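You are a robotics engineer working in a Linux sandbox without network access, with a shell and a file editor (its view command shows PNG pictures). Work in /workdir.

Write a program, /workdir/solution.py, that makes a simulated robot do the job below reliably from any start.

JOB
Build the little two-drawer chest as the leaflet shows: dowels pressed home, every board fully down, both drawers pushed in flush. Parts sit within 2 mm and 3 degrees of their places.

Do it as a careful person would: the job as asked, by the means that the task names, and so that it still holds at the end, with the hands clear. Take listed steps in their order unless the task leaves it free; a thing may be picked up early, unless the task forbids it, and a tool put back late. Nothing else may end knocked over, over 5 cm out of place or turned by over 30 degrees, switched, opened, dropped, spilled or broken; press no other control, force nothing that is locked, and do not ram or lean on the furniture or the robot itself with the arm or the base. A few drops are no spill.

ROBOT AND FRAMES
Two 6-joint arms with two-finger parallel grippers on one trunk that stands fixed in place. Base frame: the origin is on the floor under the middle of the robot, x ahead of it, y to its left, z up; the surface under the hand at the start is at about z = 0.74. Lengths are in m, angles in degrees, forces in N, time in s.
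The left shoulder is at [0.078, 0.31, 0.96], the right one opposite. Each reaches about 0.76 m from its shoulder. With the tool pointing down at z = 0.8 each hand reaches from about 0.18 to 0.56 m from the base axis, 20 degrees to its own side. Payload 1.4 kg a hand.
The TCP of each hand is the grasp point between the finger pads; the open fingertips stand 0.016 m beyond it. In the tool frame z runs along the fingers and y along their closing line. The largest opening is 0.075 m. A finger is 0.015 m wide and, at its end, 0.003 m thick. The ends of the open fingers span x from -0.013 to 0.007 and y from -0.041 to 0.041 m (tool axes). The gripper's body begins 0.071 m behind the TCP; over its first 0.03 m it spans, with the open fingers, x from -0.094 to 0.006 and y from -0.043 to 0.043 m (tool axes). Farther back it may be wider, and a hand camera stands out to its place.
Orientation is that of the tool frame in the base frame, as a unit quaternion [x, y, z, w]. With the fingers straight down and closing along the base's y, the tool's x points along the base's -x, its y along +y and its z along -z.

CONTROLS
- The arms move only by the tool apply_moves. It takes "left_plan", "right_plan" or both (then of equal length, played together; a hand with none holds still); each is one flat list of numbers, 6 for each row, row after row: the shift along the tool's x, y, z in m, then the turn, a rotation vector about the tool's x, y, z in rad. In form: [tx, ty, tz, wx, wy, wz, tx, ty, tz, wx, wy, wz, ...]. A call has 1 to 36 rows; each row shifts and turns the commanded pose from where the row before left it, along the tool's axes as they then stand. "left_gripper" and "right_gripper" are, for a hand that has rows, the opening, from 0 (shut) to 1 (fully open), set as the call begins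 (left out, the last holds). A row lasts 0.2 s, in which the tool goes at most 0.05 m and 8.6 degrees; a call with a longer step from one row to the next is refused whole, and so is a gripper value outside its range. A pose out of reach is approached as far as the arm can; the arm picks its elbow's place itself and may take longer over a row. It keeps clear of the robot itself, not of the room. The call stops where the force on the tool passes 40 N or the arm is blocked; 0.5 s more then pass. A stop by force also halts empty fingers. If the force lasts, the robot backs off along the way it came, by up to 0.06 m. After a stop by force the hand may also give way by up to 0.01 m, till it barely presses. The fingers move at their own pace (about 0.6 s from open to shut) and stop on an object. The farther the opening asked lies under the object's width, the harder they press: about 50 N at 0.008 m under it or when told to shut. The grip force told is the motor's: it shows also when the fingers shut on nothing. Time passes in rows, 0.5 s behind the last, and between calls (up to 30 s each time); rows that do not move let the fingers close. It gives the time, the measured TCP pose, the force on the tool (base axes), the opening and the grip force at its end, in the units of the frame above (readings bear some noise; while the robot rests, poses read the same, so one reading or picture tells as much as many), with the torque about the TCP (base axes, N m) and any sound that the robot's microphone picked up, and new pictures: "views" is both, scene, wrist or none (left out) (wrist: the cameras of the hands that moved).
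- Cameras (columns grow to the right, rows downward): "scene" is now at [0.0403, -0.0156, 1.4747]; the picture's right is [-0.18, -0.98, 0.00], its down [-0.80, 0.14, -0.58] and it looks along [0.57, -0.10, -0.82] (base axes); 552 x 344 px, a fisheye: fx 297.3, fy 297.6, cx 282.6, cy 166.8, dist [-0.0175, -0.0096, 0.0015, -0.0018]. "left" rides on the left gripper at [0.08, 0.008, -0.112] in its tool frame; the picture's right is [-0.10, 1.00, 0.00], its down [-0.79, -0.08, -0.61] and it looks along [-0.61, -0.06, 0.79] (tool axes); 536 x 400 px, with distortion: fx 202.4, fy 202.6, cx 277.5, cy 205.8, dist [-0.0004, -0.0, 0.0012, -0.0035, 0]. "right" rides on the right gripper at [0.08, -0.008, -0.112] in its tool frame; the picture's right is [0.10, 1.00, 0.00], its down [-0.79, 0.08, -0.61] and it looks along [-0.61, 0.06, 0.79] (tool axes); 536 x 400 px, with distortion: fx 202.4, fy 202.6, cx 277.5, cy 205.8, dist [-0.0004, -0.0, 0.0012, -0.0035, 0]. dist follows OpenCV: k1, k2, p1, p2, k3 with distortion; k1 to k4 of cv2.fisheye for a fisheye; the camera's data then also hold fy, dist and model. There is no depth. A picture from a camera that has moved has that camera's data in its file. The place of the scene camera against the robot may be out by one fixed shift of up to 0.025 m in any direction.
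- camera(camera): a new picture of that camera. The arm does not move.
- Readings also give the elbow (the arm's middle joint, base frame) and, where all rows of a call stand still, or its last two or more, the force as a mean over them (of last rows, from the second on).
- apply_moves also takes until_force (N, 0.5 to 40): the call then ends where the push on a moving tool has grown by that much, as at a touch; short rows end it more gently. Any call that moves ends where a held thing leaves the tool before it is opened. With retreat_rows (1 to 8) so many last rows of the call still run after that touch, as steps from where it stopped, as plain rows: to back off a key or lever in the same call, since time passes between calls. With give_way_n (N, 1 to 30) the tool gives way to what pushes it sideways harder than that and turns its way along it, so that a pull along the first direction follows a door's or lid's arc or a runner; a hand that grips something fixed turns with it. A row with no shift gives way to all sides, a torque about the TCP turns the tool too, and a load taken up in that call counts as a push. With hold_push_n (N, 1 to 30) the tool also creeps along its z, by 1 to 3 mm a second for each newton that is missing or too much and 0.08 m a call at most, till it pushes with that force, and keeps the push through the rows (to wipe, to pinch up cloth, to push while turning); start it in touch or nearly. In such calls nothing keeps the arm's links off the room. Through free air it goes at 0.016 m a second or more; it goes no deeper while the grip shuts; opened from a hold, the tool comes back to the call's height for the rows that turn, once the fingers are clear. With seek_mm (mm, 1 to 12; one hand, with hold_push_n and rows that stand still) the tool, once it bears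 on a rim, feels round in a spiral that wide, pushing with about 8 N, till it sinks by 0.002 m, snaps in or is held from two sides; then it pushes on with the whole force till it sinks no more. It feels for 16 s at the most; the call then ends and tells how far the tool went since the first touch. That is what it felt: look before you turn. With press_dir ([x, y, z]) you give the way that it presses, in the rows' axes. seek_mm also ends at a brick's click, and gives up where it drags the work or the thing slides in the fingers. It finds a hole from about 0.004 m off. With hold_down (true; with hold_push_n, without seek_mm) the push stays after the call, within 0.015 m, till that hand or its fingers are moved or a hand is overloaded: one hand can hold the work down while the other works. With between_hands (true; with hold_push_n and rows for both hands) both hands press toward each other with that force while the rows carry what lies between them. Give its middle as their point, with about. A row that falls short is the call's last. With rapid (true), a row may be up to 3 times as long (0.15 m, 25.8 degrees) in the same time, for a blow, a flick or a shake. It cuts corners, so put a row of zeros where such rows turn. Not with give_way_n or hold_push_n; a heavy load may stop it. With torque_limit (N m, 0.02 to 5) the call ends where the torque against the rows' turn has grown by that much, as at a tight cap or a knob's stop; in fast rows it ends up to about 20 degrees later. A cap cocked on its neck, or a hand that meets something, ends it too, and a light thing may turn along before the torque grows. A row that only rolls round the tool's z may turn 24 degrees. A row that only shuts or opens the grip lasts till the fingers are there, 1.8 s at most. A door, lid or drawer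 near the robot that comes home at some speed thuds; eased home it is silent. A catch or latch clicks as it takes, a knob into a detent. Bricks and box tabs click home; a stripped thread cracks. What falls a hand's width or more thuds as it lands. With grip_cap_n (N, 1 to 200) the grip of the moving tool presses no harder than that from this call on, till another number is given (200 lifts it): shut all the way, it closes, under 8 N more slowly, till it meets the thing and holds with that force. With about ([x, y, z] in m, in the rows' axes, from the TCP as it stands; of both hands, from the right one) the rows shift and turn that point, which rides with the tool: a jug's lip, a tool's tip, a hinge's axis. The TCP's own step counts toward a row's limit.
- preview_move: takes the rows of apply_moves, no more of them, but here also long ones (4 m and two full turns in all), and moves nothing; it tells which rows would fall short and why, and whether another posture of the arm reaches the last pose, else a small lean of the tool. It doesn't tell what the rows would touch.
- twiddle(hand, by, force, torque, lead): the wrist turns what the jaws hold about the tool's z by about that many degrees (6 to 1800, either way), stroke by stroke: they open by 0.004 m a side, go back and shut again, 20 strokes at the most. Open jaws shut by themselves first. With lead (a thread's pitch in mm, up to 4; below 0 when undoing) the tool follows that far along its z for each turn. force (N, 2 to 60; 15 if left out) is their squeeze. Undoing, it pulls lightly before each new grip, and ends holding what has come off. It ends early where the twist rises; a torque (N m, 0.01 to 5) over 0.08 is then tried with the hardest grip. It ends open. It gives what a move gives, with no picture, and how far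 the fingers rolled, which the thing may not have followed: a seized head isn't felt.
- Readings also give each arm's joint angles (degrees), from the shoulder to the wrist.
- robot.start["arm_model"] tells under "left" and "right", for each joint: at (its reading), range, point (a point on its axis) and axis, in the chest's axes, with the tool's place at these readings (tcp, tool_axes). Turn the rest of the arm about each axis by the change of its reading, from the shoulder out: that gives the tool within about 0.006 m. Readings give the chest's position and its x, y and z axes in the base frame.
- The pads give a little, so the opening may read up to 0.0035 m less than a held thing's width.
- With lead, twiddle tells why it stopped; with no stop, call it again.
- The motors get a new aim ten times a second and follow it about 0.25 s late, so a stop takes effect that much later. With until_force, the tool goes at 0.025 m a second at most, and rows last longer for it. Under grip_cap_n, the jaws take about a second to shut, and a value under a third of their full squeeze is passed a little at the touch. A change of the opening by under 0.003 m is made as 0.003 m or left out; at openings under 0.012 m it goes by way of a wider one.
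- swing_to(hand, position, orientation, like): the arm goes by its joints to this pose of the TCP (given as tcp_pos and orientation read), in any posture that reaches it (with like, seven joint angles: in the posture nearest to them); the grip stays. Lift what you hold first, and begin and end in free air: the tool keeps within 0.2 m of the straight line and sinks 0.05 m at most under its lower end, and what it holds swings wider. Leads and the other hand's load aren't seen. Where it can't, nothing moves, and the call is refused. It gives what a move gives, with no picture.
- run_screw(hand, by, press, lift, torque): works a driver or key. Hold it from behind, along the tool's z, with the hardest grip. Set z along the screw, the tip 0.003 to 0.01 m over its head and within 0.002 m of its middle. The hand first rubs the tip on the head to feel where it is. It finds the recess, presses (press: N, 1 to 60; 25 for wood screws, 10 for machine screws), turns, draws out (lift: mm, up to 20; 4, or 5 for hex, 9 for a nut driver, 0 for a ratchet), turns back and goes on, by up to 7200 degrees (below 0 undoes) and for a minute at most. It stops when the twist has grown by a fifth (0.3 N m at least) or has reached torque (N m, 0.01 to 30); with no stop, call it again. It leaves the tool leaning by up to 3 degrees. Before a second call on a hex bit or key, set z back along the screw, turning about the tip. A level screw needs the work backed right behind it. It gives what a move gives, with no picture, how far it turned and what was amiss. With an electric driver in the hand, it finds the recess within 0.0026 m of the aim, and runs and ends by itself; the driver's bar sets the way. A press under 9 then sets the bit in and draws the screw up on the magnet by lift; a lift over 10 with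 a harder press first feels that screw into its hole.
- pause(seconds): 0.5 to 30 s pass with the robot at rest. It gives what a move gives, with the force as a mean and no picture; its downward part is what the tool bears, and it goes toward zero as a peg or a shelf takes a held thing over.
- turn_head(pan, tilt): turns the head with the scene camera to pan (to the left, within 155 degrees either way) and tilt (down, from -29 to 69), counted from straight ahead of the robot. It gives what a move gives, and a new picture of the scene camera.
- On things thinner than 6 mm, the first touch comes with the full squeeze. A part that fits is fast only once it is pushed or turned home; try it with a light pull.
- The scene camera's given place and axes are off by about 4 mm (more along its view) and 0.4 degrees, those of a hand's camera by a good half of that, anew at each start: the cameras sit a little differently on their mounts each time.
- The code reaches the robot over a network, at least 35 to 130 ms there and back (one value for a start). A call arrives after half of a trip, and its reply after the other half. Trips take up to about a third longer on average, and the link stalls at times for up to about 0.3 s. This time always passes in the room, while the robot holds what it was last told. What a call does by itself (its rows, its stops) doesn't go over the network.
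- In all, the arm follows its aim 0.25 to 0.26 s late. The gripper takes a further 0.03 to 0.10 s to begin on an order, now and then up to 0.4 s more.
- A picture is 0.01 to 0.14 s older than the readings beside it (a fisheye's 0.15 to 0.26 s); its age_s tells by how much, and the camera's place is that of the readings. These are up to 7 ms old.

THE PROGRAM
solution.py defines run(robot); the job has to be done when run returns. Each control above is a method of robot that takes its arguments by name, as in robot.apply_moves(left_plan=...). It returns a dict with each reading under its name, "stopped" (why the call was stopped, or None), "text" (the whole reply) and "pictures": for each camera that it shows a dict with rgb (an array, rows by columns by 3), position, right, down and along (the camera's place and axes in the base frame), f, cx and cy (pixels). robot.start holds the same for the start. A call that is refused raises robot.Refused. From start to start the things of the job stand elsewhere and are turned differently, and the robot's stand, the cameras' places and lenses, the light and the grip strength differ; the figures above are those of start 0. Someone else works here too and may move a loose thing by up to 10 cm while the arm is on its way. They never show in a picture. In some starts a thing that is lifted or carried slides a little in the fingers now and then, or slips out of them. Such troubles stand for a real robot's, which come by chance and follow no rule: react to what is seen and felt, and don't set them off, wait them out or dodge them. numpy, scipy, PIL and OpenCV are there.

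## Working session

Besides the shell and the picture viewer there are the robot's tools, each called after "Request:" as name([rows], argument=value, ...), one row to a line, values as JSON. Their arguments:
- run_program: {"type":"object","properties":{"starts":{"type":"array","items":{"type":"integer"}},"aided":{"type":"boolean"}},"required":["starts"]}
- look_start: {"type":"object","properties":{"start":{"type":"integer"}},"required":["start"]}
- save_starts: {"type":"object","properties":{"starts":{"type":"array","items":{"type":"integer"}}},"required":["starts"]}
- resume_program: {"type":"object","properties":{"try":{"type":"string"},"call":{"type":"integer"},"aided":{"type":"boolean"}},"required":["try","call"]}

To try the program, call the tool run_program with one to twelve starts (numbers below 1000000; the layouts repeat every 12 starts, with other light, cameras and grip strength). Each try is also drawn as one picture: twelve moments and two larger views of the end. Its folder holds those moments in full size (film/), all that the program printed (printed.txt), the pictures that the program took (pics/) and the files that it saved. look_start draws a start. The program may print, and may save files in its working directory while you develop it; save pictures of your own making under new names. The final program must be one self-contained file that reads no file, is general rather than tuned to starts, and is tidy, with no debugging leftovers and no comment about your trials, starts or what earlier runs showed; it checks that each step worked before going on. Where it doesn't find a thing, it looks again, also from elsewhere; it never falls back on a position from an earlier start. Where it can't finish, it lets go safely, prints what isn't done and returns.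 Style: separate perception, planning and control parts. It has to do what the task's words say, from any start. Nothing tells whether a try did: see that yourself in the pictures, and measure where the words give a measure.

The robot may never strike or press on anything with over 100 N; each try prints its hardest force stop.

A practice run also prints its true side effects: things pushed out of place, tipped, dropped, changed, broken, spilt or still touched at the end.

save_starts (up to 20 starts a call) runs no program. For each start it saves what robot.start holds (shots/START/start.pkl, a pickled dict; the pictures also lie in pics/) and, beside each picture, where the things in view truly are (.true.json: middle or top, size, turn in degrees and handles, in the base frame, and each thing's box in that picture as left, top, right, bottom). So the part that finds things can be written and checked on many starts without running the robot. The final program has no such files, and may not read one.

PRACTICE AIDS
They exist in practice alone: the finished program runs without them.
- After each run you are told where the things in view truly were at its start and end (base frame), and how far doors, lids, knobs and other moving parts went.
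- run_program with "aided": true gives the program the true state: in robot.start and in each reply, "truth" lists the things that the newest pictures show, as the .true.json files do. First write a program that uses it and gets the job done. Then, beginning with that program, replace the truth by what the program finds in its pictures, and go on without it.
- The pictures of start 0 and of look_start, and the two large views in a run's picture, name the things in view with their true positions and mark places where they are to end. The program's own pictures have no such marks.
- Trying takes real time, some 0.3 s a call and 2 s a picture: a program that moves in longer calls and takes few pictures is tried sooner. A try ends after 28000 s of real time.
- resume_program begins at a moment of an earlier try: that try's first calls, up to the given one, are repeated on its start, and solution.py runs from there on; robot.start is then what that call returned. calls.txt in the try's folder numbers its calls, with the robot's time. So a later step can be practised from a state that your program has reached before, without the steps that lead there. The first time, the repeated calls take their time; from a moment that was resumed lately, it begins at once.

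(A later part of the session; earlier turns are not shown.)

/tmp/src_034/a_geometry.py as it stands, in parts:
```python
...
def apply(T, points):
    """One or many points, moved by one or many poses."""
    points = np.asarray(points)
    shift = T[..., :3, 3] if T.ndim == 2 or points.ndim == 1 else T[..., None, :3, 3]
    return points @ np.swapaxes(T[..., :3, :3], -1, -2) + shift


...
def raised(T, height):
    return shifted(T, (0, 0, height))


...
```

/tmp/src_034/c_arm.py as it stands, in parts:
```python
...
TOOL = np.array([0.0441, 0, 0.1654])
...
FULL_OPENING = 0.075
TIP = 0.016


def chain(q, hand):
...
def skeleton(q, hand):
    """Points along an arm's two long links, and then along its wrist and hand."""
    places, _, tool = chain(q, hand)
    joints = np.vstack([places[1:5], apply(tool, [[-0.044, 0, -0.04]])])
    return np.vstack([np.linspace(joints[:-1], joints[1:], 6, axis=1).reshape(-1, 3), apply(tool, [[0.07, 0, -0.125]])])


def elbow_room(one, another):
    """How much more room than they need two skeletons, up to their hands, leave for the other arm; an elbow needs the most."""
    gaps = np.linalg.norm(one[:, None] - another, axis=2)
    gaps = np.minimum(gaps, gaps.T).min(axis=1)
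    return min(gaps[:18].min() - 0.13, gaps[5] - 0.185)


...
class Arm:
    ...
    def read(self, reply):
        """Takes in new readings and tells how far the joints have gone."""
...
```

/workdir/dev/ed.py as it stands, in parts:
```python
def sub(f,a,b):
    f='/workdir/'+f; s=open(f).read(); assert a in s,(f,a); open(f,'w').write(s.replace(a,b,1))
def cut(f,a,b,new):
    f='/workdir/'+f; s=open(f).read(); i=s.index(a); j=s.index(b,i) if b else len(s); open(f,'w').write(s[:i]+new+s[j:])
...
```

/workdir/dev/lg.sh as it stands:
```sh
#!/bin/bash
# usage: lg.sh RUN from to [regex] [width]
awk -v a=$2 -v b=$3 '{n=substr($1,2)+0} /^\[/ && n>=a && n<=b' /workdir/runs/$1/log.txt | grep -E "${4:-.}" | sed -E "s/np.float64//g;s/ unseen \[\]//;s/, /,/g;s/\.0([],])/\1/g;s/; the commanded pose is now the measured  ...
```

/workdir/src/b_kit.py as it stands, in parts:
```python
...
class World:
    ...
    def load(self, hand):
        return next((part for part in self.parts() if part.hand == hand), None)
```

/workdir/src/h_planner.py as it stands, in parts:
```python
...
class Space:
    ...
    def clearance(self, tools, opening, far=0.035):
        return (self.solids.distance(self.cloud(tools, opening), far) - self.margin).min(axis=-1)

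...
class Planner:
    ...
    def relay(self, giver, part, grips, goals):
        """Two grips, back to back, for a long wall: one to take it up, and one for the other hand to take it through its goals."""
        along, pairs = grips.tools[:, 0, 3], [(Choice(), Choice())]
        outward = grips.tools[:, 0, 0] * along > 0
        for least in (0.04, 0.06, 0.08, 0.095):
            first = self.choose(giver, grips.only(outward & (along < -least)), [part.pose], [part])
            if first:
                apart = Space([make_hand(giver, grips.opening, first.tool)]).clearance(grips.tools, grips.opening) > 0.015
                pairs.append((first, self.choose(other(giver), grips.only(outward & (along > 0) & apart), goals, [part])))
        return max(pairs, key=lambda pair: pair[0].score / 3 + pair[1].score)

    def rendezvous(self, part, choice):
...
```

```bash
cd /workdir; cat > /tmp/e.py <<'E'
exec(open('/workdir/dev/ed.py').read())
sub(C,"TIP = 0.016\n","TIP = 0.016\nHAND_LINE, ARM_GAP = np.linspace(-TOOL, [-0.044, 0, -0.04], 6), 0.13\n")
cut(C,"    joints = np.vstack([places[1:5], apply(tool","\n\ndef elbow_room","""    links = np.linspace(places[1:4], places[2:5], 6, axis=1).reshape(-1, 3)
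    return np.vstack([links, apply(tool, HAND_LINE), apply(tool, [[0.07, 0, -0.125]])])
""")
sub(C,"gaps[:18].min() - 0.13,","gaps[:18].min() - ARM_GAP,")
sub(H,"""clearance(grips.tools, grips.opening) > 0.015
""","""clearance(grips.tools, grips.opening) > 0.015
                wrists = np.linalg.norm(apply(raised(grips.tools, 0.05), HAND_LINE) - apply(first.tool, -TOOL), axis=-1)
                apart &= wrists.min(axis=1) > ARM_GAP + 0.007
""")
E
python3 /tmp/e.py; sed -n '/^def skeleton/,/^def tool_axes/p' src/c_arm.py; grep -n "^def apply" -A8 src/a_geometry.py;  dev/lg.sh 037_start128 0 140 '==|TROUBLE|!|slid|dowels|both|next_stop' 230 | head -60
```

```text
def skeleton(q, hand):
    """Points along an arm's two long links, and then along its wrist and hand."""
    places, _, tool = chain(q, hand)
    links = np.linspace(places[1:4], places[2:5], 6, axis=1).reshape(-1, 3)
    return np.vstack([links, apply(tool, HAND_LINE), apply(tool, [[0.07, 0, -0.125]])])


def elbow_room(one, another):
    """How much more room than they need two skeletons, up to their hands, leave for the other arm; an elbow needs the most."""
    gaps = np.linalg.norm(one[:, None] - another, axis=2)
    gaps = np.minimum(gaps, gaps.T).min(axis=1)
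    return min(gaps[:18].min() - ARM_GAP, gaps[5] - 0.185)


def tool_axes(azimuth, tilt, roll=0.0):
69:def apply(T, points):
70-    """One or many points, moved by one or many poses."""
71-    points = np.asarray(points)
72-    shift = T[..., :3, 3] if T.ndim == 2 or points.ndim == 1 else T[..., None, :3, 3]
73-    return points @ np.swapaxes(T[..., :3, :3], -1, -2) + shift
74-
75-
76-def step_pose(step):
77-    """Pose of a small step: a shift and a rotation vector."""
1 both [[277.8,529.9,971.7],[278.4,-529.7,968.4]] {'left': [0,0,2],'right': [1,-1,0]}
24 next_stop [405,-5.1] [405,-5.1] [(-0.8),(-0.0)]
24 next_stop [405,-5.1] [405,-5.1] [(-0.8),(-0.0)]
43 both [[-97,321.1,23.5],[-11.4,-176.9,17.7]] {'left': [8,0,-8],'right': [12,0,-4]}
44 both [[-109.4,321.6,22.9],[-22.3,-177.1,17.6]] {'left': [5,-1,1],'right': [12,0,-5]}
45 both [[-123.1,321,23.7],[-37.3,-178.7,17.3]] {'left': [7,-1,-1],'right': [13,2,-4]}
46 both [[-138.1,321.5,23.6],[-54.1,-178.7,17.2]] {'left': [9,-1,0],'right': [13,1,-4]}
47 both [[-156.1,321.3,23.9],[-74.9,-178.4,17.1]] {'left': [7,-2,-1],'right': [11,-3,-3]}
48 both [[-175.3,320.7,23.9],[-95.8,-178.6,17]] {'left': [7,1,-3],'right': [11,0,-4]}
49 both [[-194.8,320.8,24.1],[-113.9,-179,16.8]] {'left': [8,-1,-4],'right': [11,0,-2]}
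50 both [[-193.6,320.6,23.9],[-110.6,-178,16.6]] {'left': [3,0,1],'right': [-3,-4,-1]}
56 == slid [405,-5.1] [409,-4.4] ([406,-9,749],[0,0,-1])
56 next_stop [405,-5.1] False [(-0.2),(-0.0)]
69 dowels [([140.4,-214.4,4.2],[140.8,-214.6,4]),([-9.2,-103.4,4],[-9.2,-104.2,4]),([84.7,-149.3,4],[85.6,-149.5,4]),([-82.2,-205.4,4.2],[-81.4,-206.5,4]),([119.2,-150.3,3.9],[119.6,-149.9,4]),([2,-51.5,3.6],[1.9,-51,4]),([-73.8,-
69 == pick [140.4,-214.4,4.2] [140.8,-214.6,4] right -0.5 False known 7 empty 6
84 == hand_over ('right',[8.2,-0.1,10.6],[0.99,-0.01,-0.16],12.5)
107 == insert ('left',[1.6,-0.1,17.1],[0.22,-0,0.97],14.0) (-42,127.5)
116 == drive ('left',[1.2,-0,17.5],[0.23,0,0.97],13.5) (-42,127.5)
118   ! {'heard': 'snap'}
123 == join dowel ([-42.2,127.3,20.8],[0.1,-0,0.1]) ([41.8,127.7,21],-34,180) ([85.2,0,0.1],[-0,0.1,-0.1]) ([85,-0.5,8],0,0)
123 == pick [-9.3,-103.3,4.3] [-9.2,-104.2,4] right -0.8 True known 6 empty 5
```

```bash
cd /workdir; dev/lg.sh 037_start128 123 900 '== (pick|join|nudge|take|set_down|lay_out|recover|still|slid|reloc)|TROUBLE|!|dowels' 210 | grep -v snap | head -70; cat dev/dw.py
```

```text
123 == join dowel ([-42.2,127.3,20.8],[0.1,-0,0.1]) ([41.8,127.7,21],-34,180) ([85.2,0,0.1],[-0,0.1,-0.1]) ([85,-0.5,8],0,0)
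123 == pick [-9.3,-103.3,4.3] [-9.2,-104.2,4] right -0.8 True known 6 empty 5
143 == lay_out ('right',[-7.3,0,12],[-0.98,0,-0.18],19.5)
150 == pick [-91.2,-89.9,43.9] [-90.4,-90.6,44] left -0.2 False known 5 empty 5
200 == join dowel ([-42.1,-127.6,21.1],[0.2,0,0]) ([43.2,-127.3,21],216,0) ([85.2,-0.2,0.4],[0.1,0.1,-0]) ([85,-0.5,8],0,0)
200 == pick [1.9,-50.1,4.1] [1.9,-51,4] left -2.8 True known 4 empty 4
221 == lay_out ('left',[-6.6,0.1,11.2],[-0.03,1,-0.02],30.0)
230 == pick [-91.5,90.3,44.1] [-92.6,89.4,44] left -0.2 False known 4 empty 4
275 == join dowel ([29.9,-127.8,20.9],[0.1,0,-0]) ([115.3,-128,21],-55,1) ([84.9,-0.1,0.2],[0,0.1,-0.1]) ([85,-0.5,8],0,0)
278 == still_there [-82.3,-205.7,4.2] True
278 == take drawer ([-134.2,-280.3,0],[-0.1,-0.1,0.1]) ([-84.1,-280.5,36],0,0) right -0.2 [4,3.3,70.7] [ 0.   -0.21 -0.98]
287 == set_down drawer ([-133,-324.3,0],[0,0,0.3])
295 == pick [-82.3,-205.9,4.1] [43.2,-127.3,21] right -0.9 True known 3 empty 3
304 dowels [([84.5,-149.5,4.4],[85.6,-149.5,4]),([119.3,-150.5,4],[119.6,-149.9,4]),([-82.7,-205.7,3.7],[-81.4,-206.5,4])]
304 == pick [-82.7,-205.7,3.7] [-81.4,-206.5,4] right -1.1 True known 3 empty 3
312 dowels [([84.7,-149.7,4.4],[85.6,-149.5,4]),([119.7,-149.8,4.2],[119.6,-149.9,4]),([-82.6,-205.7,3.8],[-81.4,-206.5,4])]
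312 == pick [84.7,-149.7,4.4] [85.6,-149.5,4] right -3.2 True known 3 empty 3
322 == lay_out ('right',[-1.2,0,16.1],[0.06,1,0.01],20.5)
323   ! {'stopped': 'row 1 (right hand): the held thing left the tool'}
323 TROUBLE row 1 (right hand): the held thing left the tool
323 == recover 
328 == pick [119,-149.5,4.5] [119.6,-149.9,4] right -2.9 True known 2 empty 3
337 == lay_out ('right',[-0.2,-0.3,15.1],[-0.87,0,0.5],17.0)
344 == pick [117.5,-187.2,15.9] [116.3,-190,16] right -0.2 False known 3 empty 3
391 == join dowel ([29.2,127.8,20.9],[-0.1,-0.1,0.1]) ([113.8,128,21],218,176) ([85.2,0.1,-0],[0,0,-0.1]) ([85,0.5,8],0,0)
391 == pick [-110,-2.3,43.9] [43.2,-127.3,21] left -0.2 False known 2 empty 2
453 TROUBLE the dowel has not found its hole
453 == recover 
478 == join dowel ([30.4,-0.2,20.8],[0.1,0.2,0]) ([115,0,21],165,179) ([85.2,1.4,0],[0,0,-0]) ([85,0.5,8],0,0)
478 == pick [-82.1,-206.2,4] [43.2,-127.3,21] right -1.0 True known 1 empty 1
488   ! {'stopped': 'row 1 (right hand): the force on the tool passed its limit at 44 N (the readings are from after the stop)'}
488 TROUBLE row 1 (right hand): the force on the tool passed its limit at 44 N (the readings are from after the stop)
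488 == recover 
509 dowels [([-71.7,-262.9,3.4],[44.2,-127.2,27]),([-34,-263.8,3.3],[44.2,-127.2,27])]
511 == still_there [-71.7,-262.9,3.4] False
511 == relocate ['work board']
517 == relocated [('drawer',([-135.7,-324.4,0.1],[-0,-0.1,0.9])),('drawer',([59.6,-230.3,-0.6],[-0.7,-0.4,-91])),('top',([-100.2,1.2,25.3],[-0.1,-0.1,-0.2]))]
519 == still_there [-34,-263.8,3.3] False
546 dowels []
556 dowels []
556 TROUBLE no loose dowel can be taken
556 == recover 
565 dowels [([-181.1,-177.5,3.9],[44.2,-127.2,27])]
565 == pick [-181.1,-177.5,3.9] [44.2,-127.2,27] left -1.1 True known 1 empty 1
580 TROUBLE the left fingers have missed their hold
580 == recover 
612 dowels []
624 dowels []
624 TROUBLE no loose dowel can be taken
624 == recover 
652 dowels []
662 dowels []
662 TROUBLE no loose dowel can be taken
662 == recover 
678 dowels [([-167.2,-351.2,3.9],[44.2,-127.2,27])]
680 == still_there [-167.2,-351.2,3.9] False
700 dowels [([-22.3,-184,14.6],[44.2,-127.2,27])]
700 == pick [-22.3,-184,14.6] [44.2,-127.2,27] right -0.4 True known 1 empty 1
730 dowels []
741 dowels []
741 TROUBLE no loose dowel can be taken
741 == recover 
770 dowels []
783 dowels []
783 TROUBLE no loose dowel can be taken
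783 == recover 
811 dowels []
822 dowels []
822 TROUBLE no loose dowel can be taken
822 == recover 
import pickle,sys,numpy as np
# usage: dw.py run from to : true loose dowels in the board frame
run=sys.argv[1]
L=pickle.load(open(f'/workdir/runs/{run}/log.pkl','rb')); last=None; B=None
for i in range(int(sys.argv[2]),min(int(sys.argv[3]),len(L))):
    n,a,r=L[i]; T=r.get('truth',[])
    B=next((t for t in T if 'work board' in t['name']),B)
    if B is None: continue
    a=np.radians(B['yaw']+90); R=np.array([[np.cos(a),np.sin(a),0],[-np.sin(a),np.cos(a),0],[0,0,1]])
    s=sorted(((R@(np.subtract(t['centre'],[*B['centre'][:2],0.749]))*1000).round().astype(int).tolist(),t['yaw'],t['tilt']) for t in T if t['name']=='fluted dowel' and abs(t['centre'][2]-0.770)>0.0005)
    if s!=last and s: print(i,s); last=s
```

```bash
cd /workdir; cat src/l_dowels.py
```

```text
# ======================================================================================
# The job: the dowels
# ======================================================================================

DEEP, SHALLOW = 0.0155, 0.0105
DOWEL_SINKS = 0.011
DOWEL_IN_HAND = spread(1.5, 0.3, 1.5, 1.5, 5, 1.5)


class Dowelling:
    """Picks up the dowels, stands them up by passing them from hand to hand, and presses them into the plinth."""

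    def __init__(self, bench):
        self.bench, self.survey, self.rig, self.world, self.plan = bench, bench.survey, bench.rig, bench.world, bench.plan
        self.empty = list(HOLES)
        self.misses, self.tries = [], 0

    def mouth(self, hole):
        return apply(self.world.chest.pose, np.array([*hole, PLINTH_TOP]) * MM)

    def ease_at(self, hand, hole):
        """How easily a hand presses a dowel into a hole, and how far it leans for that."""
        options = [(standing_grips(self.mouth(hole) + [0, 0, 0.022], DEEP, [lean]), lean) for lean in (12, 18, 24)]
        return max((self.plan.ease(hand, grips.tools).max() - (lean - 12) / 5, lean * DEG) for grips, lean in options)

    def holes_of(self, hand):
        """The empty holes that a hand serves about as well as the other one; those it serves far better come first."""
        lead = {hole: max(self.ease_at(hand, hole)[0], -20) - max(self.ease_at(other(hand), hole)[0], -20) for hole in self.empty}
        return sorted((hole for hole in self.empty if lead[hole] > -1), key=lambda hole: -lead[hole])

    def advance(self):
        """Does the next thing toward one more dowel in the plinth."""
        dowel = next((dowel for dowel in self.world.dowels if dowel.hand), None)
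        if dowel is None:
            return self.take_next()
        self.tries += 1
        if self.tries > 2:
            return self.lay_out(dowel)
        holes, overlap = self.holes_of(dowel.hand), self.overlap(dowel)
        upright = dowel.grip[2, 2] > 0.8 and 0.0115 < overlap < 0.019
        for hole in holes if upright else ():
            choice = self.way_to_insert(dowel, hole)
            if choice.score > -7:
                return self.insert(dowel, hole, choice)
        if abs(dowel.grip[1, 2]) > 0.5 or dowel.grip[2, 2] < -0.7 or overlap > 0.016 or not self.hand_over(dowel):
            self.lay_out(dowel)
        return None

    @staticmethod
    def overlap(dowel):
        """How much of a held dowel's length is not clear of the fingers, counted from its held end."""
        along = np.arange(-0.015, 0.0151, 0.0005)
        points = apply(dowel.grip, along[:, None] * UP) * [1, 0, 1]
        between = Solids([make_hand('', 0, np.eye(4))]).distance(points) < 0.0002
        return along[between].max(initial=-0.015) + 0.015

    def way_to_take(self, hand, dowel, squeeze, ignore=()):
        if stands(dowel):
            grips = standing_grips(dowel.pose[:3, 3], *((DEEP, (12, 20, 28)) if self.holes_of(hand) else (SHALLOW, (36, 28))))
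        elif squeeze:
            return self.plan.squeeze(hand, dowel, ignore)
        else:
            grips = free_end_grips(dowel.pose)
        grips.merits -= 2 * self.plan.hides(hand, grips.tools, dowel, ignore)
        return self.plan.choose(hand, grips, [np.eye(4)], [dowel, *ignore])

    def choose_dowel(self, ignore=()):
        """The worth of the loose dowel that is best taken next, the dowel, the way to take it, and whether that is a mere squeeze."""
        serves = {hand: bool(self.holes_of(hand)) for hand in HANDS}
        best = (-np.inf, None, Choice(), False)
        for squeeze in (False, True):
            for dowel, hand in itertools.product(self.world.loose_dowels(), HANDS):
                if squeeze and (best[0] > -3.5 or stands(dowel)):
                    continue
                choice = self.way_to_take(hand, dowel, squeeze, ignore)
                direct = serves[hand] if stands(dowel) else serves[other(hand)]
                worth = choice.score - 2.5 * squeeze - 1.5 * (not direct and not squeeze) + 2 * stands(dowel) - 2 * self.missed(dowel)
                best = max(best, (worth, dowel, choice, squeeze), key=lambda option: option[0])
        return best

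    def missed(self, dowel):
        return sum(np.linalg.norm(dowel.pose[:3, 3] - miss) < 0.007 for miss in self.misses)

    def take_next(self):
        """Takes the handiest loose dowel; if none is handy, looks for more or nudges one."""
        if not self.world.loose_dowels():
            self.survey.find_dowels(len(self.empty))
        worth, dowel, choice, squeeze = self.choose_dowel()
        if worth < -6 and len(self.world.loose_dowels()) < len(self.empty):
            self.survey.find_dowels(len(self.empty), views=5)
            worth, dowel, choice, squeeze = self.choose_dowel()
        if worth < -6 and self.clear_way(worth):
            return None
        if worth < -6:
            pushes = [(self.plan.nudge(hand, loose), loose) for loose in self.world.loose_dowels() for hand in HANDS if not stands(loose)]
            push, loose = max(pushes, key=lambda pair: pair[0].score - 2 * self.missed(pair[1]), default=(Choice(), None))
            if push and push.score - 2 * self.missed(loose) > worth - 1:
                return self.nudge(loose, push)
        if not choice:
            self.world.dowels = []
            raise Trouble('no loose dowel can be taken')
        return self.pick(dowel, choice, squeeze)

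    def clear_way(self, worth):
        """Moves a drawer or the top aside if that makes a dowel much easier to take, and tells if there was such a move to try."""
        for part in [*self.world.drawers, self.world.top]:
            if Solids([part]).distance(np.array([dowel.pose[:3, 3] for dowel in self.world.loose_dowels()] + [9 * UP]), 0.1).min() < 0.07:
                better, dowel, free, squeeze = self.choose_dowel([part])
                spare = better - max(worth + 2, -7)
                for place, choice in self.plan.asides(part, dowel.pose[:3, 3]) if spare > 0 else ():
                    here, part.pose = part.pose, place
                    loss, part.pose = free.score - self.way_to_take(free.hand, dowel, squeeze).score, here
                    if loss < min(spare, 1) + 0.5:
                        if self.survey.still_there(dowel):
                            self.bench.take(part, choice, place)
                            self.bench.deliver(part)
                        return True
        return False

    def approach(self, dowel, choice, replan):
        """Brings a hand over a dowel and looks; tells the choice as it stands then, or None if the dowel is gone."""
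        planned = dowel.pose
        self.misses.append(planned[:3, 3])
        if self.plan.hides(choice.hand, choice.tool, dowel) and not self.survey.still_there(dowel):
            return None
        self.rig.go(choice.hand, raised(choice.tool, 0.04), choice.opening)
        dowel.stir(0 if stands(dowel) else 0.6)
        known = list(self.world.dowels)
        self.survey.update_dowels(self.rig.look(choice.hand)[0][0], np.repeat(planned[:2, 3], 2) + [-0.07, 0.07, -0.07, 0.07])
        if dowel not in self.world.dowels or self.world.lost():
            return None
        if self.world.dowels != known or np.linalg.norm(step_between(planned, dowel.pose)[:5] * [1, 1, 1, 0.015, 0.015]) > 0.002:
            choice = replan()
            if choice.score < -9:
                return None
            self.rig.go(choice.hand, raised(choice.tool, 0.04), choice.opening)
        return choice

    def nudge(self, dowel, push):
        push = self.approach(dowel, push, lambda: self.plan.nudge(push.hand, dowel))
        if push:
            self.bench.line_up(push.hand, lambda: push.tool, 0.012, within=0.0012)
            self.rig.glide(push.hand, raised(push.tool, -0.0015), 0.004)
            self.rig.glide(push.hand, raised(push.end, -0.0015), 0.003)
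            self.world.dowels.remove(dowel)
            self.rig.rise(push.hand, 0.035)
            self.survey.find_dowels(len(self.world.loose_dowels()) + 1, (dowel.pose + push.end - push.tool)[:3, 3], 4)

    def pick(self, dowel, choice, squeeze):
        hand = choice.hand
        choice = self.approach(dowel, choice, lambda: self.way_to_take(hand, dowel, squeeze))
        if not choice:
            return
        planned = dowel.pose

        def aim():
            return shifted(choice.tool, (dowel.pose - planned)[:3, 3] * [1, 1, stands(dowel)])

        self.bench.line_up(hand, aim, 0.019 if stands(dowel) else 0.011)
        self.rig.glide(hand, raised(aim(), 0 if stands(dowel) else -0.0015), 0.005)
        self.world.dowels.remove(dowel)
        self.clamp(hand, dowel)
        self.world.dowels.append(dowel)
        hole = next((hole for hole in self.empty if np.linalg.norm(self.mouth(hole)[:2] - planned[:2, 3]) < 0.004), None)
        if hole and stands(dowel):
            self.drive(dowel, hole)
        else:
            self.rig.rise(hand, 0.04)
            self.check_hold(dowel)

    def clamp(self, hand, dowel):
        width, tool = self.bench.grip(hand, 0.008, 0.03), self.rig.tool(hand)
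        if width < 0.0053:
            raise Trouble(f'the {hand} fingers hold something thinner than a dowel')
        grip = inverse(tool) @ dowel.pose
        if abs(grip[1, 2]) > 0.5:
            grip[:3, 2] = np.cross([0, 1, 0], tool[2, :3])
        dowel.hand, dowel.grip, self.tries = hand, clamped(grip, width > 0.02), 0
        dowel.pose = tool @ dowel.grip

    def check_hold(self, dowel):
        return self.bench.check_hold(dowel, DOWEL_IN_HAND)

    def lay_out(self, dowel):
        """Lays a held dowel on the loose top, where there is room to take it by one end."""
        hand = dowel.hand
        tool, place = self.plan.laying(dowel, hand if self.holes_of(other(hand)) else other(hand))
        self.rig.go(hand, raised(tool, 0.03))
        self.rig.look(hand)
        self.rig.settle(hand, raised(tool, 0.008), within=0.002)
        self.rig.glide(hand, raised(tool, -0.001), 0.004)
        self.rig.release(hand, self.rig.arms[hand].width + 0.01)
        dowel.pose = pose([*dowel.pose[:2, 3], place[2, 3]], place[:3, :3])
        dowel.doubt(spread(3, 3, 0.4, 1, 1, 8))
        self.rig.rise(hand, 0.035)
        self.rig.look(hand)

    def hand_over(self, dowel):
        giver, taker = dowel.hand, other(dowel.hand)
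        holes = self.holes_of(taker)
        leans, overlap = ([self.ease_at(taker, holes[0])[1]], DEEP) if holes else ([50 * DEG, 75 * DEG], SHALLOW)
        meeting = self.plan.meeting(dowel, leans, overlap)
        if meeting is None:
            return False
        giving, taking, lean = meeting
        self.rig.go(giver, giving)
        self.check_hold(dowel)
        self.rig.travel(taker, shifted(taking, 0.05 * dowel.pose[:3, 2]), 0.02)
        wanted = axial_grip(lean, min(overlap, 0.028 - self.overlap(dowel)))

        def aim():
            options = spun(dowel.pose @ FLIP, 360) @ inverse(wanted)
            return options[np.argmax(np.sum(options[:, :3, :3] * taking[:3, :3], axis=(1, 2)))]

        for gap in (0.032, overlap + 0.004, overlap + 0.004):
            self.rig.look(*HANDS)
            self.rig.settle(taker, shifted(aim(), gap * dowel.pose[:3, 2]), way=dowel.pose[:3, 2])
        self.rig.glide(taker, aim(), 0.005)
        self.rig.settle(taker, aim(), within=0.0012, tries=2, way=np.zeros(3))
        self.rig.look(*HANDS)
        self.clamp(taker, dowel)
        dowel.doubt(DOWEL_IN_HAND / 2, self.rig.tool(taker))
        self.rig.set_fingers(giver, 0.02)
        self.rig.glide(giver, shifted(self.rig.tool(giver), 0.04 * unit(0.5 * dowel.pose[:3, 2] - self.rig.tool(giver)[:3, 2])))
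        self.rig.look(*HANDS)
        self.rig.park(giver)
        return True

    def way_to_insert(self, dowel, hole):
        grips = Grips(0.01, [(tool, 0) for tool in spun(pose(self.mouth(hole) + DOWEL_END) @ FLIP, 48) @ inverse(dowel.grip)])
        grips.merits = -np.abs(self.plan.cal.joints(dowel.hand, grips.tools)[:, 4]) * 6
        return self.plan.choose(dowel.hand, grips, [np.eye(4)])

    def insert(self, dowel, hole, choice):
        """Lowers a held dowel into a hole, anew if it lands on the rim, and drives it home."""
        hand = dowel.hand

        def aim():
            return plumb(choice.tool, dowel.grip, self.mouth(hole))

        self.rig.go(hand, raised(choice.tool, 0.025))
        self.survey.watch(dowel, [choice.tool @ dowel.grip])
        for _ in range(3):
            self.check_hold(dowel)
            foot = apply(dowel.grip, DOWEL_END)
            self.bench.line_up(hand, aim, 0.004, foot, tries=6)
            self.rig.glide(hand, raised(aim(), -0.0075), 0.002, point=foot)
            self.rig.look(hand)
            off = apply(dowel.pose, DOWEL_END) - self.mouth(hole)
            if off[2] < -0.0018 and np.linalg.norm(off[:2]) < 0.003:
                return self.drive(dowel, hole)
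            self.rig.relax(hand)
            self.rig.rise(hand, 0.008)
            self.world.chest.stir(1)
        raise Trouble('the dowel has not found its hole')

    def bear_down(self, dowel, start, force):
        """Adds some force to the push on a held dowel, along the line straight down from a pose of the hand."""
        sunk = (start - self.rig.tool(dowel.hand))[2, 3]
        self.rig.glide(dowel.hand, raised(start, -sunk - 0.002), 0.001, force=-force * UP, point=apply(dowel.grip, DOWEL_END))

    def drive(self, dowel, hole):
        """Presses a dowel that is in its hole until it snaps, and then home; lets go, and measures how far it stands out."""
        hand, chest = dowel.hand, self.world.chest
        home = pose(np.array([*hole, PLINTH_TOP]) * MM + DOWEL_END - DOWEL_SINKS * UP)
        start, snaps = self.rig.tool(hand), self.rig.snaps
        with contextlib.suppress(Trouble):
            for force in (6, 3, 3, 3, 3, 3):
                if self.rig.snaps == snaps and self.rig.arms[hand].force[2] < 23:
                    self.bear_down(dowel, start, force)
            self.bear_down(dowel, start, 4)
        # Fingers that reach far down the dowel land on the plinth before it is home.
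        snapped = self.rig.snaps > snaps and self.overlap(dowel) < 0.0175
        chest.stir(1)
        self.rig.relax(hand)
        self.rig.release(hand, 0.02)
        dowel.pose = chest.pose @ raised(home, 0 if snapped else 0.002)
        dowel.doubt(spread(1, 1, 0.5 if snapped else 3, 0.5, 0.5, 0.5))
        self.rig.rise(hand, 0.035)
        seen = dowel in self.rig.look(hand)[1]
        if not seen and not snapped:
            self.world.dowels.remove(dowel)
            self.survey.find_dowels(len(self.world.loose_dowels()) + 1, self.mouth(hole), 3)
        elif dowel.pose[2, 3] < home[2, 3] + (0.002 if snapped else 0.001):
            self.empty.remove(hole)
            self.world.dowels.remove(dowel)
            chest.join(dowel, home)
```

```bash
cd /workdir; dev/lg.sh 037_start128 295 312 . 200; echo; dev/lg.sh 037_start128 478 495 . 200; python3 dev/dw.py 037_start128 470 500; python3 - <<'E'
import pickle
L=pickle.load(open('/workdir/runs/037_start128/log.pkl','rb'))
for i in range(484,496):
    n,a,r=L[i]; print(i,n,[ (t['name'],t['centre'],t['tilt']) for t in r.get('truth',[]) if 'work b' in t['name']], r.get('right_wrist_force'), r.get('right_tcp_pos'))
E
```

```text
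295 look r [(147,169)]
295 == pick [-82.3,-205.9,4.1] [43.2,-127.3,21] right -0.9 True known 3 empty 3
298 look r [(223,279)] unseen [('dowel',(20,8))]
300 look r [(167,193)]
302 look r [(268,343)] unseen [('work board',(57,28))]
304 look r [(244,272)]
304 dowels [([84.5,-149.5,4.4],[85.6,-149.5,4]),([119.3,-150.5,4],[119.6,-149.9,4]),([-82.7,-205.7,3.7],[-81.4,-206.5,4])]
304 == pick [-82.7,-205.7,3.7] [-81.4,-206.5,4] right -1.1 True known 3 empty 3
306 look r [(201,248)] unseen [('dowel',(20,8))]
308 look r [(132,158)] unseen [('dowel',(21,7))]
310 look r [(211,270)]
312 look r [(252,289)]
312 dowels [([84.7,-149.7,4.4],[85.6,-149.5,4]),([119.7,-149.8,4.2],[119.6,-149.9,4]),([-82.6,-205.7,3.8],[-81.4,-206.5,4])]
312 == pick [84.7,-149.7,4.4] [85.6,-149.5,4] right -3.2 True known 3 empty 3

478 look r [(195,214),(139,151)]
478 == join dowel ([30.4,-0.2,20.8],[0.1,0.2,0]) ([115,0,21],165,179) ([85.2,1.4,0],[0,0,-0]) ([85,0.5,8],0,0)
478 == pick [-82.1,-206.2,4] [43.2,-127.3,21] right -1.0 True known 1 empty 1
481 look r [(219,254)] unseen [('dowel',(20,9))]
485 settle r [-0.6,0.5,0]
486 look r [(207,264)]
488   ! {'stopped': 'row 1 (right hand): the force on the tool passed its limit at 44 N (the readings are from after the stop)'}
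488 TROUBLE row 1 (right hand): the force on the tool passed its limit at 44 N (the readings are from after the stop)
488 == recover 
470 [([115, 0, 28], 74.0, 179)]
472 [([115, 0, 25], 74.0, 179)]
481 [([-81, -206, 4], 94.0, 90)]
487 [([-81, -205, 4], 94.0, 90)]
488 [([-82, -206, -7], 89.0, 90), ([44, -127, 26], 125.0, 1), ([115, 1, 25], 74.0, 179), ([115, 128, 24], 126.0, 178), ([116, -127, 26], -146.0, 0)]
489 [([-83, -206, -7], 89.0, 90), ([43, -127, 26], 125.0, 1), ([114, 128, 24], 126.0, 178), ([115, -127, 26], -146.0, 0), ([115, 1, 25], 74.0, 179)]
490 [([-83, -206, -7], 89.0, 90), ([43, -127, 27], 125.0, 1), ([114, 128, 24], 126.0, 178), ([115, -127, 27], -146.0, 0), ([115, 1, 25], 74.0, 179)]
492 [([-82, -206, -6], 89.0, 90), ([44, -127, 27], 125.0, 1), ([115, 128, 24], 126.0, 178), ([116, -127, 27], -146.0, 0), ([116, 1, 25], 74.0, 179)]
494 [([-82, -206, -5], 89.0, 90), ([44, -127, 27], 125.0, 1), ([115, 128, 24], 126.0, 178), ([116, -127, 27], -146.0, 1), ([116, 1, 26], 74.0, 179)]
496 [([44, -127, 27], 125.0, 1), ([115, 128, 24], 126.0, 178), ([116, -127, 27], -146.0, 1), ([116, 1, 26], 74.0, 179)]
484 apply_moves [('blue work board', [0.406, -0.009, 0.757], 0)] [0.4, -0.7, 1.4] [0.3192, -0.2194, 0.7755]
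485 apply_moves [('blue work board', [0.406, -0.009, 0.757], 0)] [1.3, 1.8, -1.2] [0.3182, -0.2213, 0.7754]
486 apply_moves [('blue work board', [0.406, -0.009, 0.757], 0)] [1.2, 0.3, -0.3] [0.3181, -0.2213, 0.7754]
487 apply_moves [('blue work board', [0.406, -0.009, 0.757], 0)] [-3.9, -1.2, 5.7] [0.3176, -0.2221, 0.7639]
488 apply_moves [('blue work board', [0.406, -0.009, 0.761], 1)] [1.7, 0.6, 9.7] [0.3281, -0.2216, 0.7695]
489 swing_to [('blue work board', [0.406, -0.009, 0.761], 1)] [1.6, 1.7, 3.7] [0.3279, -0.2218, 0.7704]
490 apply_moves [('blue work board', [0.406, -0.009, 0.761], 1)] [2.6, 1.2, 3.9] [0.3276, -0.2217, 0.7704]
491 apply_moves [('blue work board', [0.406, -0.009, 0.761], 1)] [1.7, 1.4, 4.4] [0.3274, -0.2216, 0.7703]
492 swing_to [('blue work board', [0.405, -0.009, 0.761], 1)] [-0.2, 0.7, 2.2] [0.3284, -0.2212, 0.7704]
493 apply_moves [('blue work board', [0.405, -0.009, 0.761], 1)] [-0.5, -0.6, 1.8] [0.3286, -0.2212, 0.7705]
494 apply_moves [('blue work board', [0.405, -0.009, 0.762], 1)] [-0.2, 0.8, -1.5] [0.3266, -0.2326, 0.8036]
495 apply_moves [('blue work board', [0.405, -0.009, 0.762], 1)] [-0.6, -0.8, 1.2] [0.4306, -0.1975, 0.8031]
```

```bash
cd /workdir; sed -n 1,169p src/g_grips.py; python3 - <<'E'
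import pickle,numpy as np
from scipy.spatial.transform import Rotation as R
L=pickle.load(open('/workdir/runs/037_start128/log.pkl','rb'))
for i in range(485,490):
    n,a,r=L[i]; print(i,n,{k:v for k,v in a.items() if 'plan' not in k},r['right_width'],r['right_grasp_force'],R.from_quat(r['right_orientation']).as_matrix().T.round(2).tolist())
E
python3 dev/cr.py 037_start128 3 0.7 481r 486r 497r
```

```text
# ======================================================================================
# Planning: ways to hold the parts
# ======================================================================================

TIP_CORNERS = np.array([[FINGER_FRONT, 0, 16], [FINGER[0, 1], 0, 16]]) * MM
TIP_MIDDLE = TIP_CORNERS.mean(axis=0)
FLIP = pose(R=rot_x(np.pi))
DOWEL_END = np.array([0, 0, 0.015])
PAD_DEPTH = 0.0033
NUDGE = 0.025
FINGER_TAPER = 11.3 * DEG
# For each tilt of the hand, the middle and the half length of the pad's stretch that meets a lying dowel.
PAD_CHORD = np.array([(-28, -8, 8), (-15, -2.9, 8.6), (0, -1.7, 7.6), (15, 0.4, 6.3), (30, 3.8, 3.8), (45, 6, 3.3)])


class Grips:
    """Tool poses in some part's frame, with their merits, the hand's opening and the width to be held."""

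    def __init__(self, opening, options, width=0.0):
        self.opening, self.options, self.width = opening, options, width
        self.tools = np.reshape([tool for tool, _ in options], (-1, 4, 4))
        self.merits = np.array([merit for _, merit in options])

    def __add__(self, more):
        return Grips(self.opening, self.options + more.options, self.width)

    def only(self, wanted):
        return Grips(self.opening, list(itertools.compress(self.options, wanted)), self.width)


def tips_at(point, R, x, opening=0.0):
    """The tool pose with this x of the fingertips over a point and their lowest corner level with it."""
    over = R @ [x, 0, TIP]
    lowest = (TIP_CORNERS @ R[2]).min() - abs(R[2, 1]) * (opening / 2 + FINGER[0, 2] * MM)
    return pose(point - np.r_[over[:2], lowest], R)


def axial_grip(lean, overlap):
    """Pose in the tool frame of a dowel that is held by so much of its length, with its z pointing out."""
    R = rot_y(lean)
    pad = TIP_MIDDLE - [0.002, 0, 0.007]
    return pose(pad + R[:, 2] * (((TIP_CORNERS - pad) @ R[:, 2]).max() + DOWEL_END[2] - overlap), R)


def spun(T, count=24):
    """A pose turned about its own z by equal steps."""
    return np.array([T @ pose(R=rot_z(a)) for a in np.linspace(0, 2 * np.pi, count, endpoint=False)])


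def stands(dowel):
    return abs(dowel.pose[2, 2]) > 0.8


def standing_grips(point, overlap, leans):
    """Ways to hold a dowel by its upper end while it stands with its middle at a point; the first lean is the best."""
    return Grips(0.02, [(tool, -abs(lean - leans[0]) / 5) for lean in leans
                        for tool in spun(pose(point) @ FLIP) @ inverse(axial_grip(lean * DEG, overlap))])


def free_end_grips(place):
    """Ways to take a lying dowel that leave one of its ends free."""
    middle, axis = place[:3, 3], place[:3, 2]
    turns = [(way, tilt, tool_axes(np.arctan2(way[1], way[0]), tilt * DEG)) for way in (axis, -axis) for tilt in (0, 8, 16)]
    return Grips(0.018, [(tips_at(middle + 0.0045 * way - [0, 0, PAD_DEPTH], R, FINGER_FRONT * MM), -abs(tilt - 5) / 20)
                         for way, tilt, R in turns])


def plumb(tool, grip, foot):
    """The tool pose near a given one at which the held dowel stands upright with its foot at a point."""
    axis = tool[:3, :3] @ grip[:3, 2]
    turn = np.cross(axis, [0, 0, -1])
    R = rot_about(turn / np.sinc(np.arccos(np.clip(-axis[2], -1, 1)) / np.pi)) @ tool[:3, :3]
    return pose(foot - R @ apply(grip, DOWEL_END), R)


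def clamped(grip, lengthwise):
    """A dowel's pose in the tool frame once the shut fingers have drawn it in line, with z toward its free end."""
    axis = np.array([0.0, 1, 0]) if lengthwise else unit(grip[:3, 2] * [1, 0, 1])
    middle = grip[:3, 3] * [1, 0, 1]
    axis = axis if axis @ (middle - TIP_MIDDLE + [0.002, 0, 0.004]) >= 0 else -axis
    across = np.array([1.0, 0, 0]) if lengthwise else np.array([axis[2], 0, -axis[0]])
    return pose(middle, np.c_[across, np.cross(axis, across), axis])


def squeeze_grip(dowel, settings):
    """Any closing of the fingers on a lying dowel: its tool poses, opening, tolerance and merit.

    The settings are the azimuth, tilt and lean of the hand, the dowel's offsets along and across
    the pads, and the spare opening.
    """
    azimuth, tilt, lean, along, across, spare = settings
    R = rot_z(azimuth) @ rot_x(lean) @ tool_axes(0, tilt)
    axis = np.abs(dowel.pose[:3, 2] @ rot_z(azimuth))
    skew = np.arctan2(axis[1], axis[0])
    opening = 0.008 * axis[0] + 0.029 * axis[1] + spare
    middle, half = (np.interp(tilt / DEG, PAD_CHORD[:, 0], PAD_CHORD[:, i]) * MM for i in (1, 2))
    point = dowel.pose[:3, 3] + rot_z(azimuth) @ [along, across, -PAD_DEPTH]
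    tolerance = min(spare / 2 - abs(across) + 0.001, half - abs(along) + 0.001 + 0.008 * axis[0] ** 2)
    shallow = abs(np.sin(lean)) * (opening / 2 + 0.003 + 0.015 * axis[1])
    # A dowel that lies askew has to swing round between the pads, and shoots off if their stretch is short.
    swing = np.interp(skew / DEG, [0, 25, 50, 70, 80, 90], [0, 0.4, 2, 2, 0.5, 0.2]) * (1 + 1.5 * ramp(tilt / DEG, 25, 42))
    merit = -swing - abs(tilt) - (shallow / 0.0014) ** 2
    return [tips_at(point, R, middle, opening)], opening, tolerance, merit - abs(along) / 0.012


def nudge_stroke(dowel, azimuth, tilt, roll, aside):
    """The poses between which the straight edge of the shut fingers pushes a lying dowel."""
    R = tool_axes(azimuth, tilt, roll)
    way = unit(R[:, 0] * [1, 1, 0])
    start = dowel.pose[:3, 3] - way * (0.01 + 0.012 * abs(dowel.pose[:3, 2] @ way)) + aside * np.cross(UP, way)
    behind = 0.005 * np.sin(tilt) * R[:, 2] * [1, 1, 0]
    tool = tips_at(start + behind - [0, 0, 0.003], R, FINGER_FRONT * MM)
    return np.array([tool, shifted(tool, (NUDGE + 0.006) * way)])


def rake_stroke(dowel, azimuth, tilt, side):
    """The poses between which the shut fingers, laid flat over a lying dowel, drag it back.

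    A dowel that lies across the stroke rolls toward the tips, so the stroke ends before it gets there.
    """
    R, outward = tool_axes(azimuth, tilt, side * 90 * DEG), rot_z(azimuth)[:, 0]
    skew = np.arccos(abs(dowel.pose[:3, 2] @ outward))
    crest = dowel.pose[:3, 3] + 0.0036 * UP + outward * (0.0016 + np.cos(skew) * min(0.013, 0.007 / np.sin(skew + 1e-6)))
    overhang = 0.0058 / np.cos(tilt + FINGER_TAPER)
    flat = [-0.002, -np.sign(R[2, 1]) * (FINGER[0, 2] * MM + FINGER_TAPER * overhang), TIP - overhang]
    tool = pose(crest - R @ flat, R)
    return np.array([tool, shifted(tool, -outward * (1.9 * (overhang - 0.004) + 0.014 * np.cos(skew) ** 4))])


def wall_grips(start, end, depth, width, tilts=(-24, -12, 0, 12, 20, 28, 36), leans=(0,), spacing=12.5):
    """Ways to take a wall from above, between two points of its upper edge, the middle being best; all lengths in millimetres."""
    length = np.linalg.norm(np.subtract(end, start))
    start, end = np.array(start) * MM, np.array(end) * MM
    options = []
    for way, tilt, lean in itertools.product((end - start, start - end), tilts, leans):
        R = rot_z(np.arctan2(way[1], way[0])) @ rot_x(lean * DEG) @ tool_axes(0, tilt * DEG)
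        for share in np.linspace(0, 1, 2 * int(length / spacing / 2) + 1):
            point = start + share * (end - start) - [0, 0, depth * MM]
            options.append((pose(point - R @ TIP_MIDDLE, R), -abs(tilt - 8) / 20 - abs(lean) / 2 - abs(share - 0.5) * length / 40))
    return Grips((width + 11) * MM, options, width * MM)


def touches(point, way, tilts=(0, 10, 20, 30)):
    """Ways to put the tips of the shut fingers to a point, for pushing along a direction."""
    turns = [tool_axes(azimuth * DEG, tilt * DEG, roll * DEG)
             for azimuth in range(-90, 91, 15) for tilt in tilts for roll in (-90, -45, 0, 45, 90)]
    return Grips(0.0, [(pose(point - R @ TIP_MIDDLE - way * np.abs(R[:, 0] @ way) * 0.006, R), 8 * (R[:, 2] @ way - 1)) for R in turns])


def front_touches(point):
    """Ways to lay the broad end of the shut fingers across a point of the chest's front."""
    turns = [(tool_axes(0, tilt * DEG, roll * DEG), tilt) for tilt in (22, 28, 34, 40, 46) for roll in (-90, 90)]
    edges = [TIP_MIDDLE + [0, np.sign(R[0, 1]) * FINGER[0, 2] * MM, 0] for R, _ in turns]
    return Grips(0.0, [(pose(point - R @ edge, R), -abs(tilt - 30) / 20) for (R, tilt), edge in zip(turns, edges)])


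UPRIGHT_GRIPS = wall_grips((-31, 0, 75), (19, 0, 75), 20, 15)
BACK_GRIPS = wall_grips((-100, 0, 73), (100, 0, 73), 18, 3, tilts=(-12, 0, 12, 20, 28, 34, 40))
TOP_GRIPS = wall_grips((61.5, -60, 40), (61.5, 60, 40), 20, 12)
FRONT_GRIPS = wall_grips((4, -25, 73), (4, 25, 73), 18, 8)
DRAWER_GRIPS = (FRONT_GRIPS + wall_grips((116.2, -25, 63), (116.2, 25, 63), 18, 5)
                + wall_grips((35, -52.6, 63), (85, -52.6, 63), 18, 5) + wall_grips((35, 52.6, 63), (85, 52.6, 63), 18, 5))
KNOB_GRIPS = wall_grips((-18, 0, 47), (-17, 0, 47), 11, 17, tilts=(28, 36, 44, 52))
# What each hand can take hold of to slide the work board: the dowel holder, and the pairs of clips.
HANDLES = {'right': [wall_grips((-105, HOLDER_Y, 11.3), (105, HOLDER_Y, 11.3), 8, 30, tilts=(0, 10, 20, 30), leans=(0, -7, 7))],
           'left': [wall_grips((side * x - 5, y, 16), (side * x + 5, y, 16), 7, 2 * half + 12, tilts=(0, 6, 12, 16, 20, 24), spacing=5)
                    for y, x, half in RACKS for side in (-1, 1)]}
485 apply_moves {} 0.0387 0.1 [[-0.01, -0.99, -0.17], [-1.0, -0.0, 0.06], [-0.05, 0.17, -0.98]]
486 apply_moves {'views': 'wrist'} 0.0387 0.1 [[-0.01, -0.99, -0.17], [-1.0, -0.0, 0.06], [-0.05, 0.17, -0.98]]
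487 apply_moves {} 0.0385 0.1 [[-0.01, -0.99, -0.16], [-1.0, 0.01, 0.06], [-0.06, 0.16, -0.98]]
488 apply_moves {'right_gripper': 0.0} 0.0282 0.0 [[-0.01, -0.99, -0.16], [-1.0, 0.01, 0.02], [-0.01, 0.16, -0.99]]
489 swing_to {'hand': 'left', 'position': [0.2796293951860598, 0.5284347111574788, 0.9700688586738264], 'orientation': [-0.16992546766084501, 0.9769278791241371, 0.02254372962168701, 0.12739322856809399]} 0.0282 0.1 [[-0.01, -0.99, -0.16], [-1.0, 0.01, 0.02], [-0.01, 0.16, -0.99]]Traceback (most recent call last):
  File "/workdir/dev/cr.py", line 6, in <module>
    n,*c=a.split(':'); f=glob.glob(f'/workdir/runs/{run}/ov/{int(n.rstrip("lr")):04d}_{n[-1] if n[-1] in "lr" else "?"}.jpg')[0]; im=cv2.imread(f)
                         ~~~~~~~~~~~~~~~~~~~~~~~~~~~~~~~~~~~~~~~~~~~~~~~~~~~~~~~~~~~~~~~~~~~~~~~~~~~~~~~~~~~~~~~~~~~~~~~~~~~~^^^
IndexError: list index out of range
```

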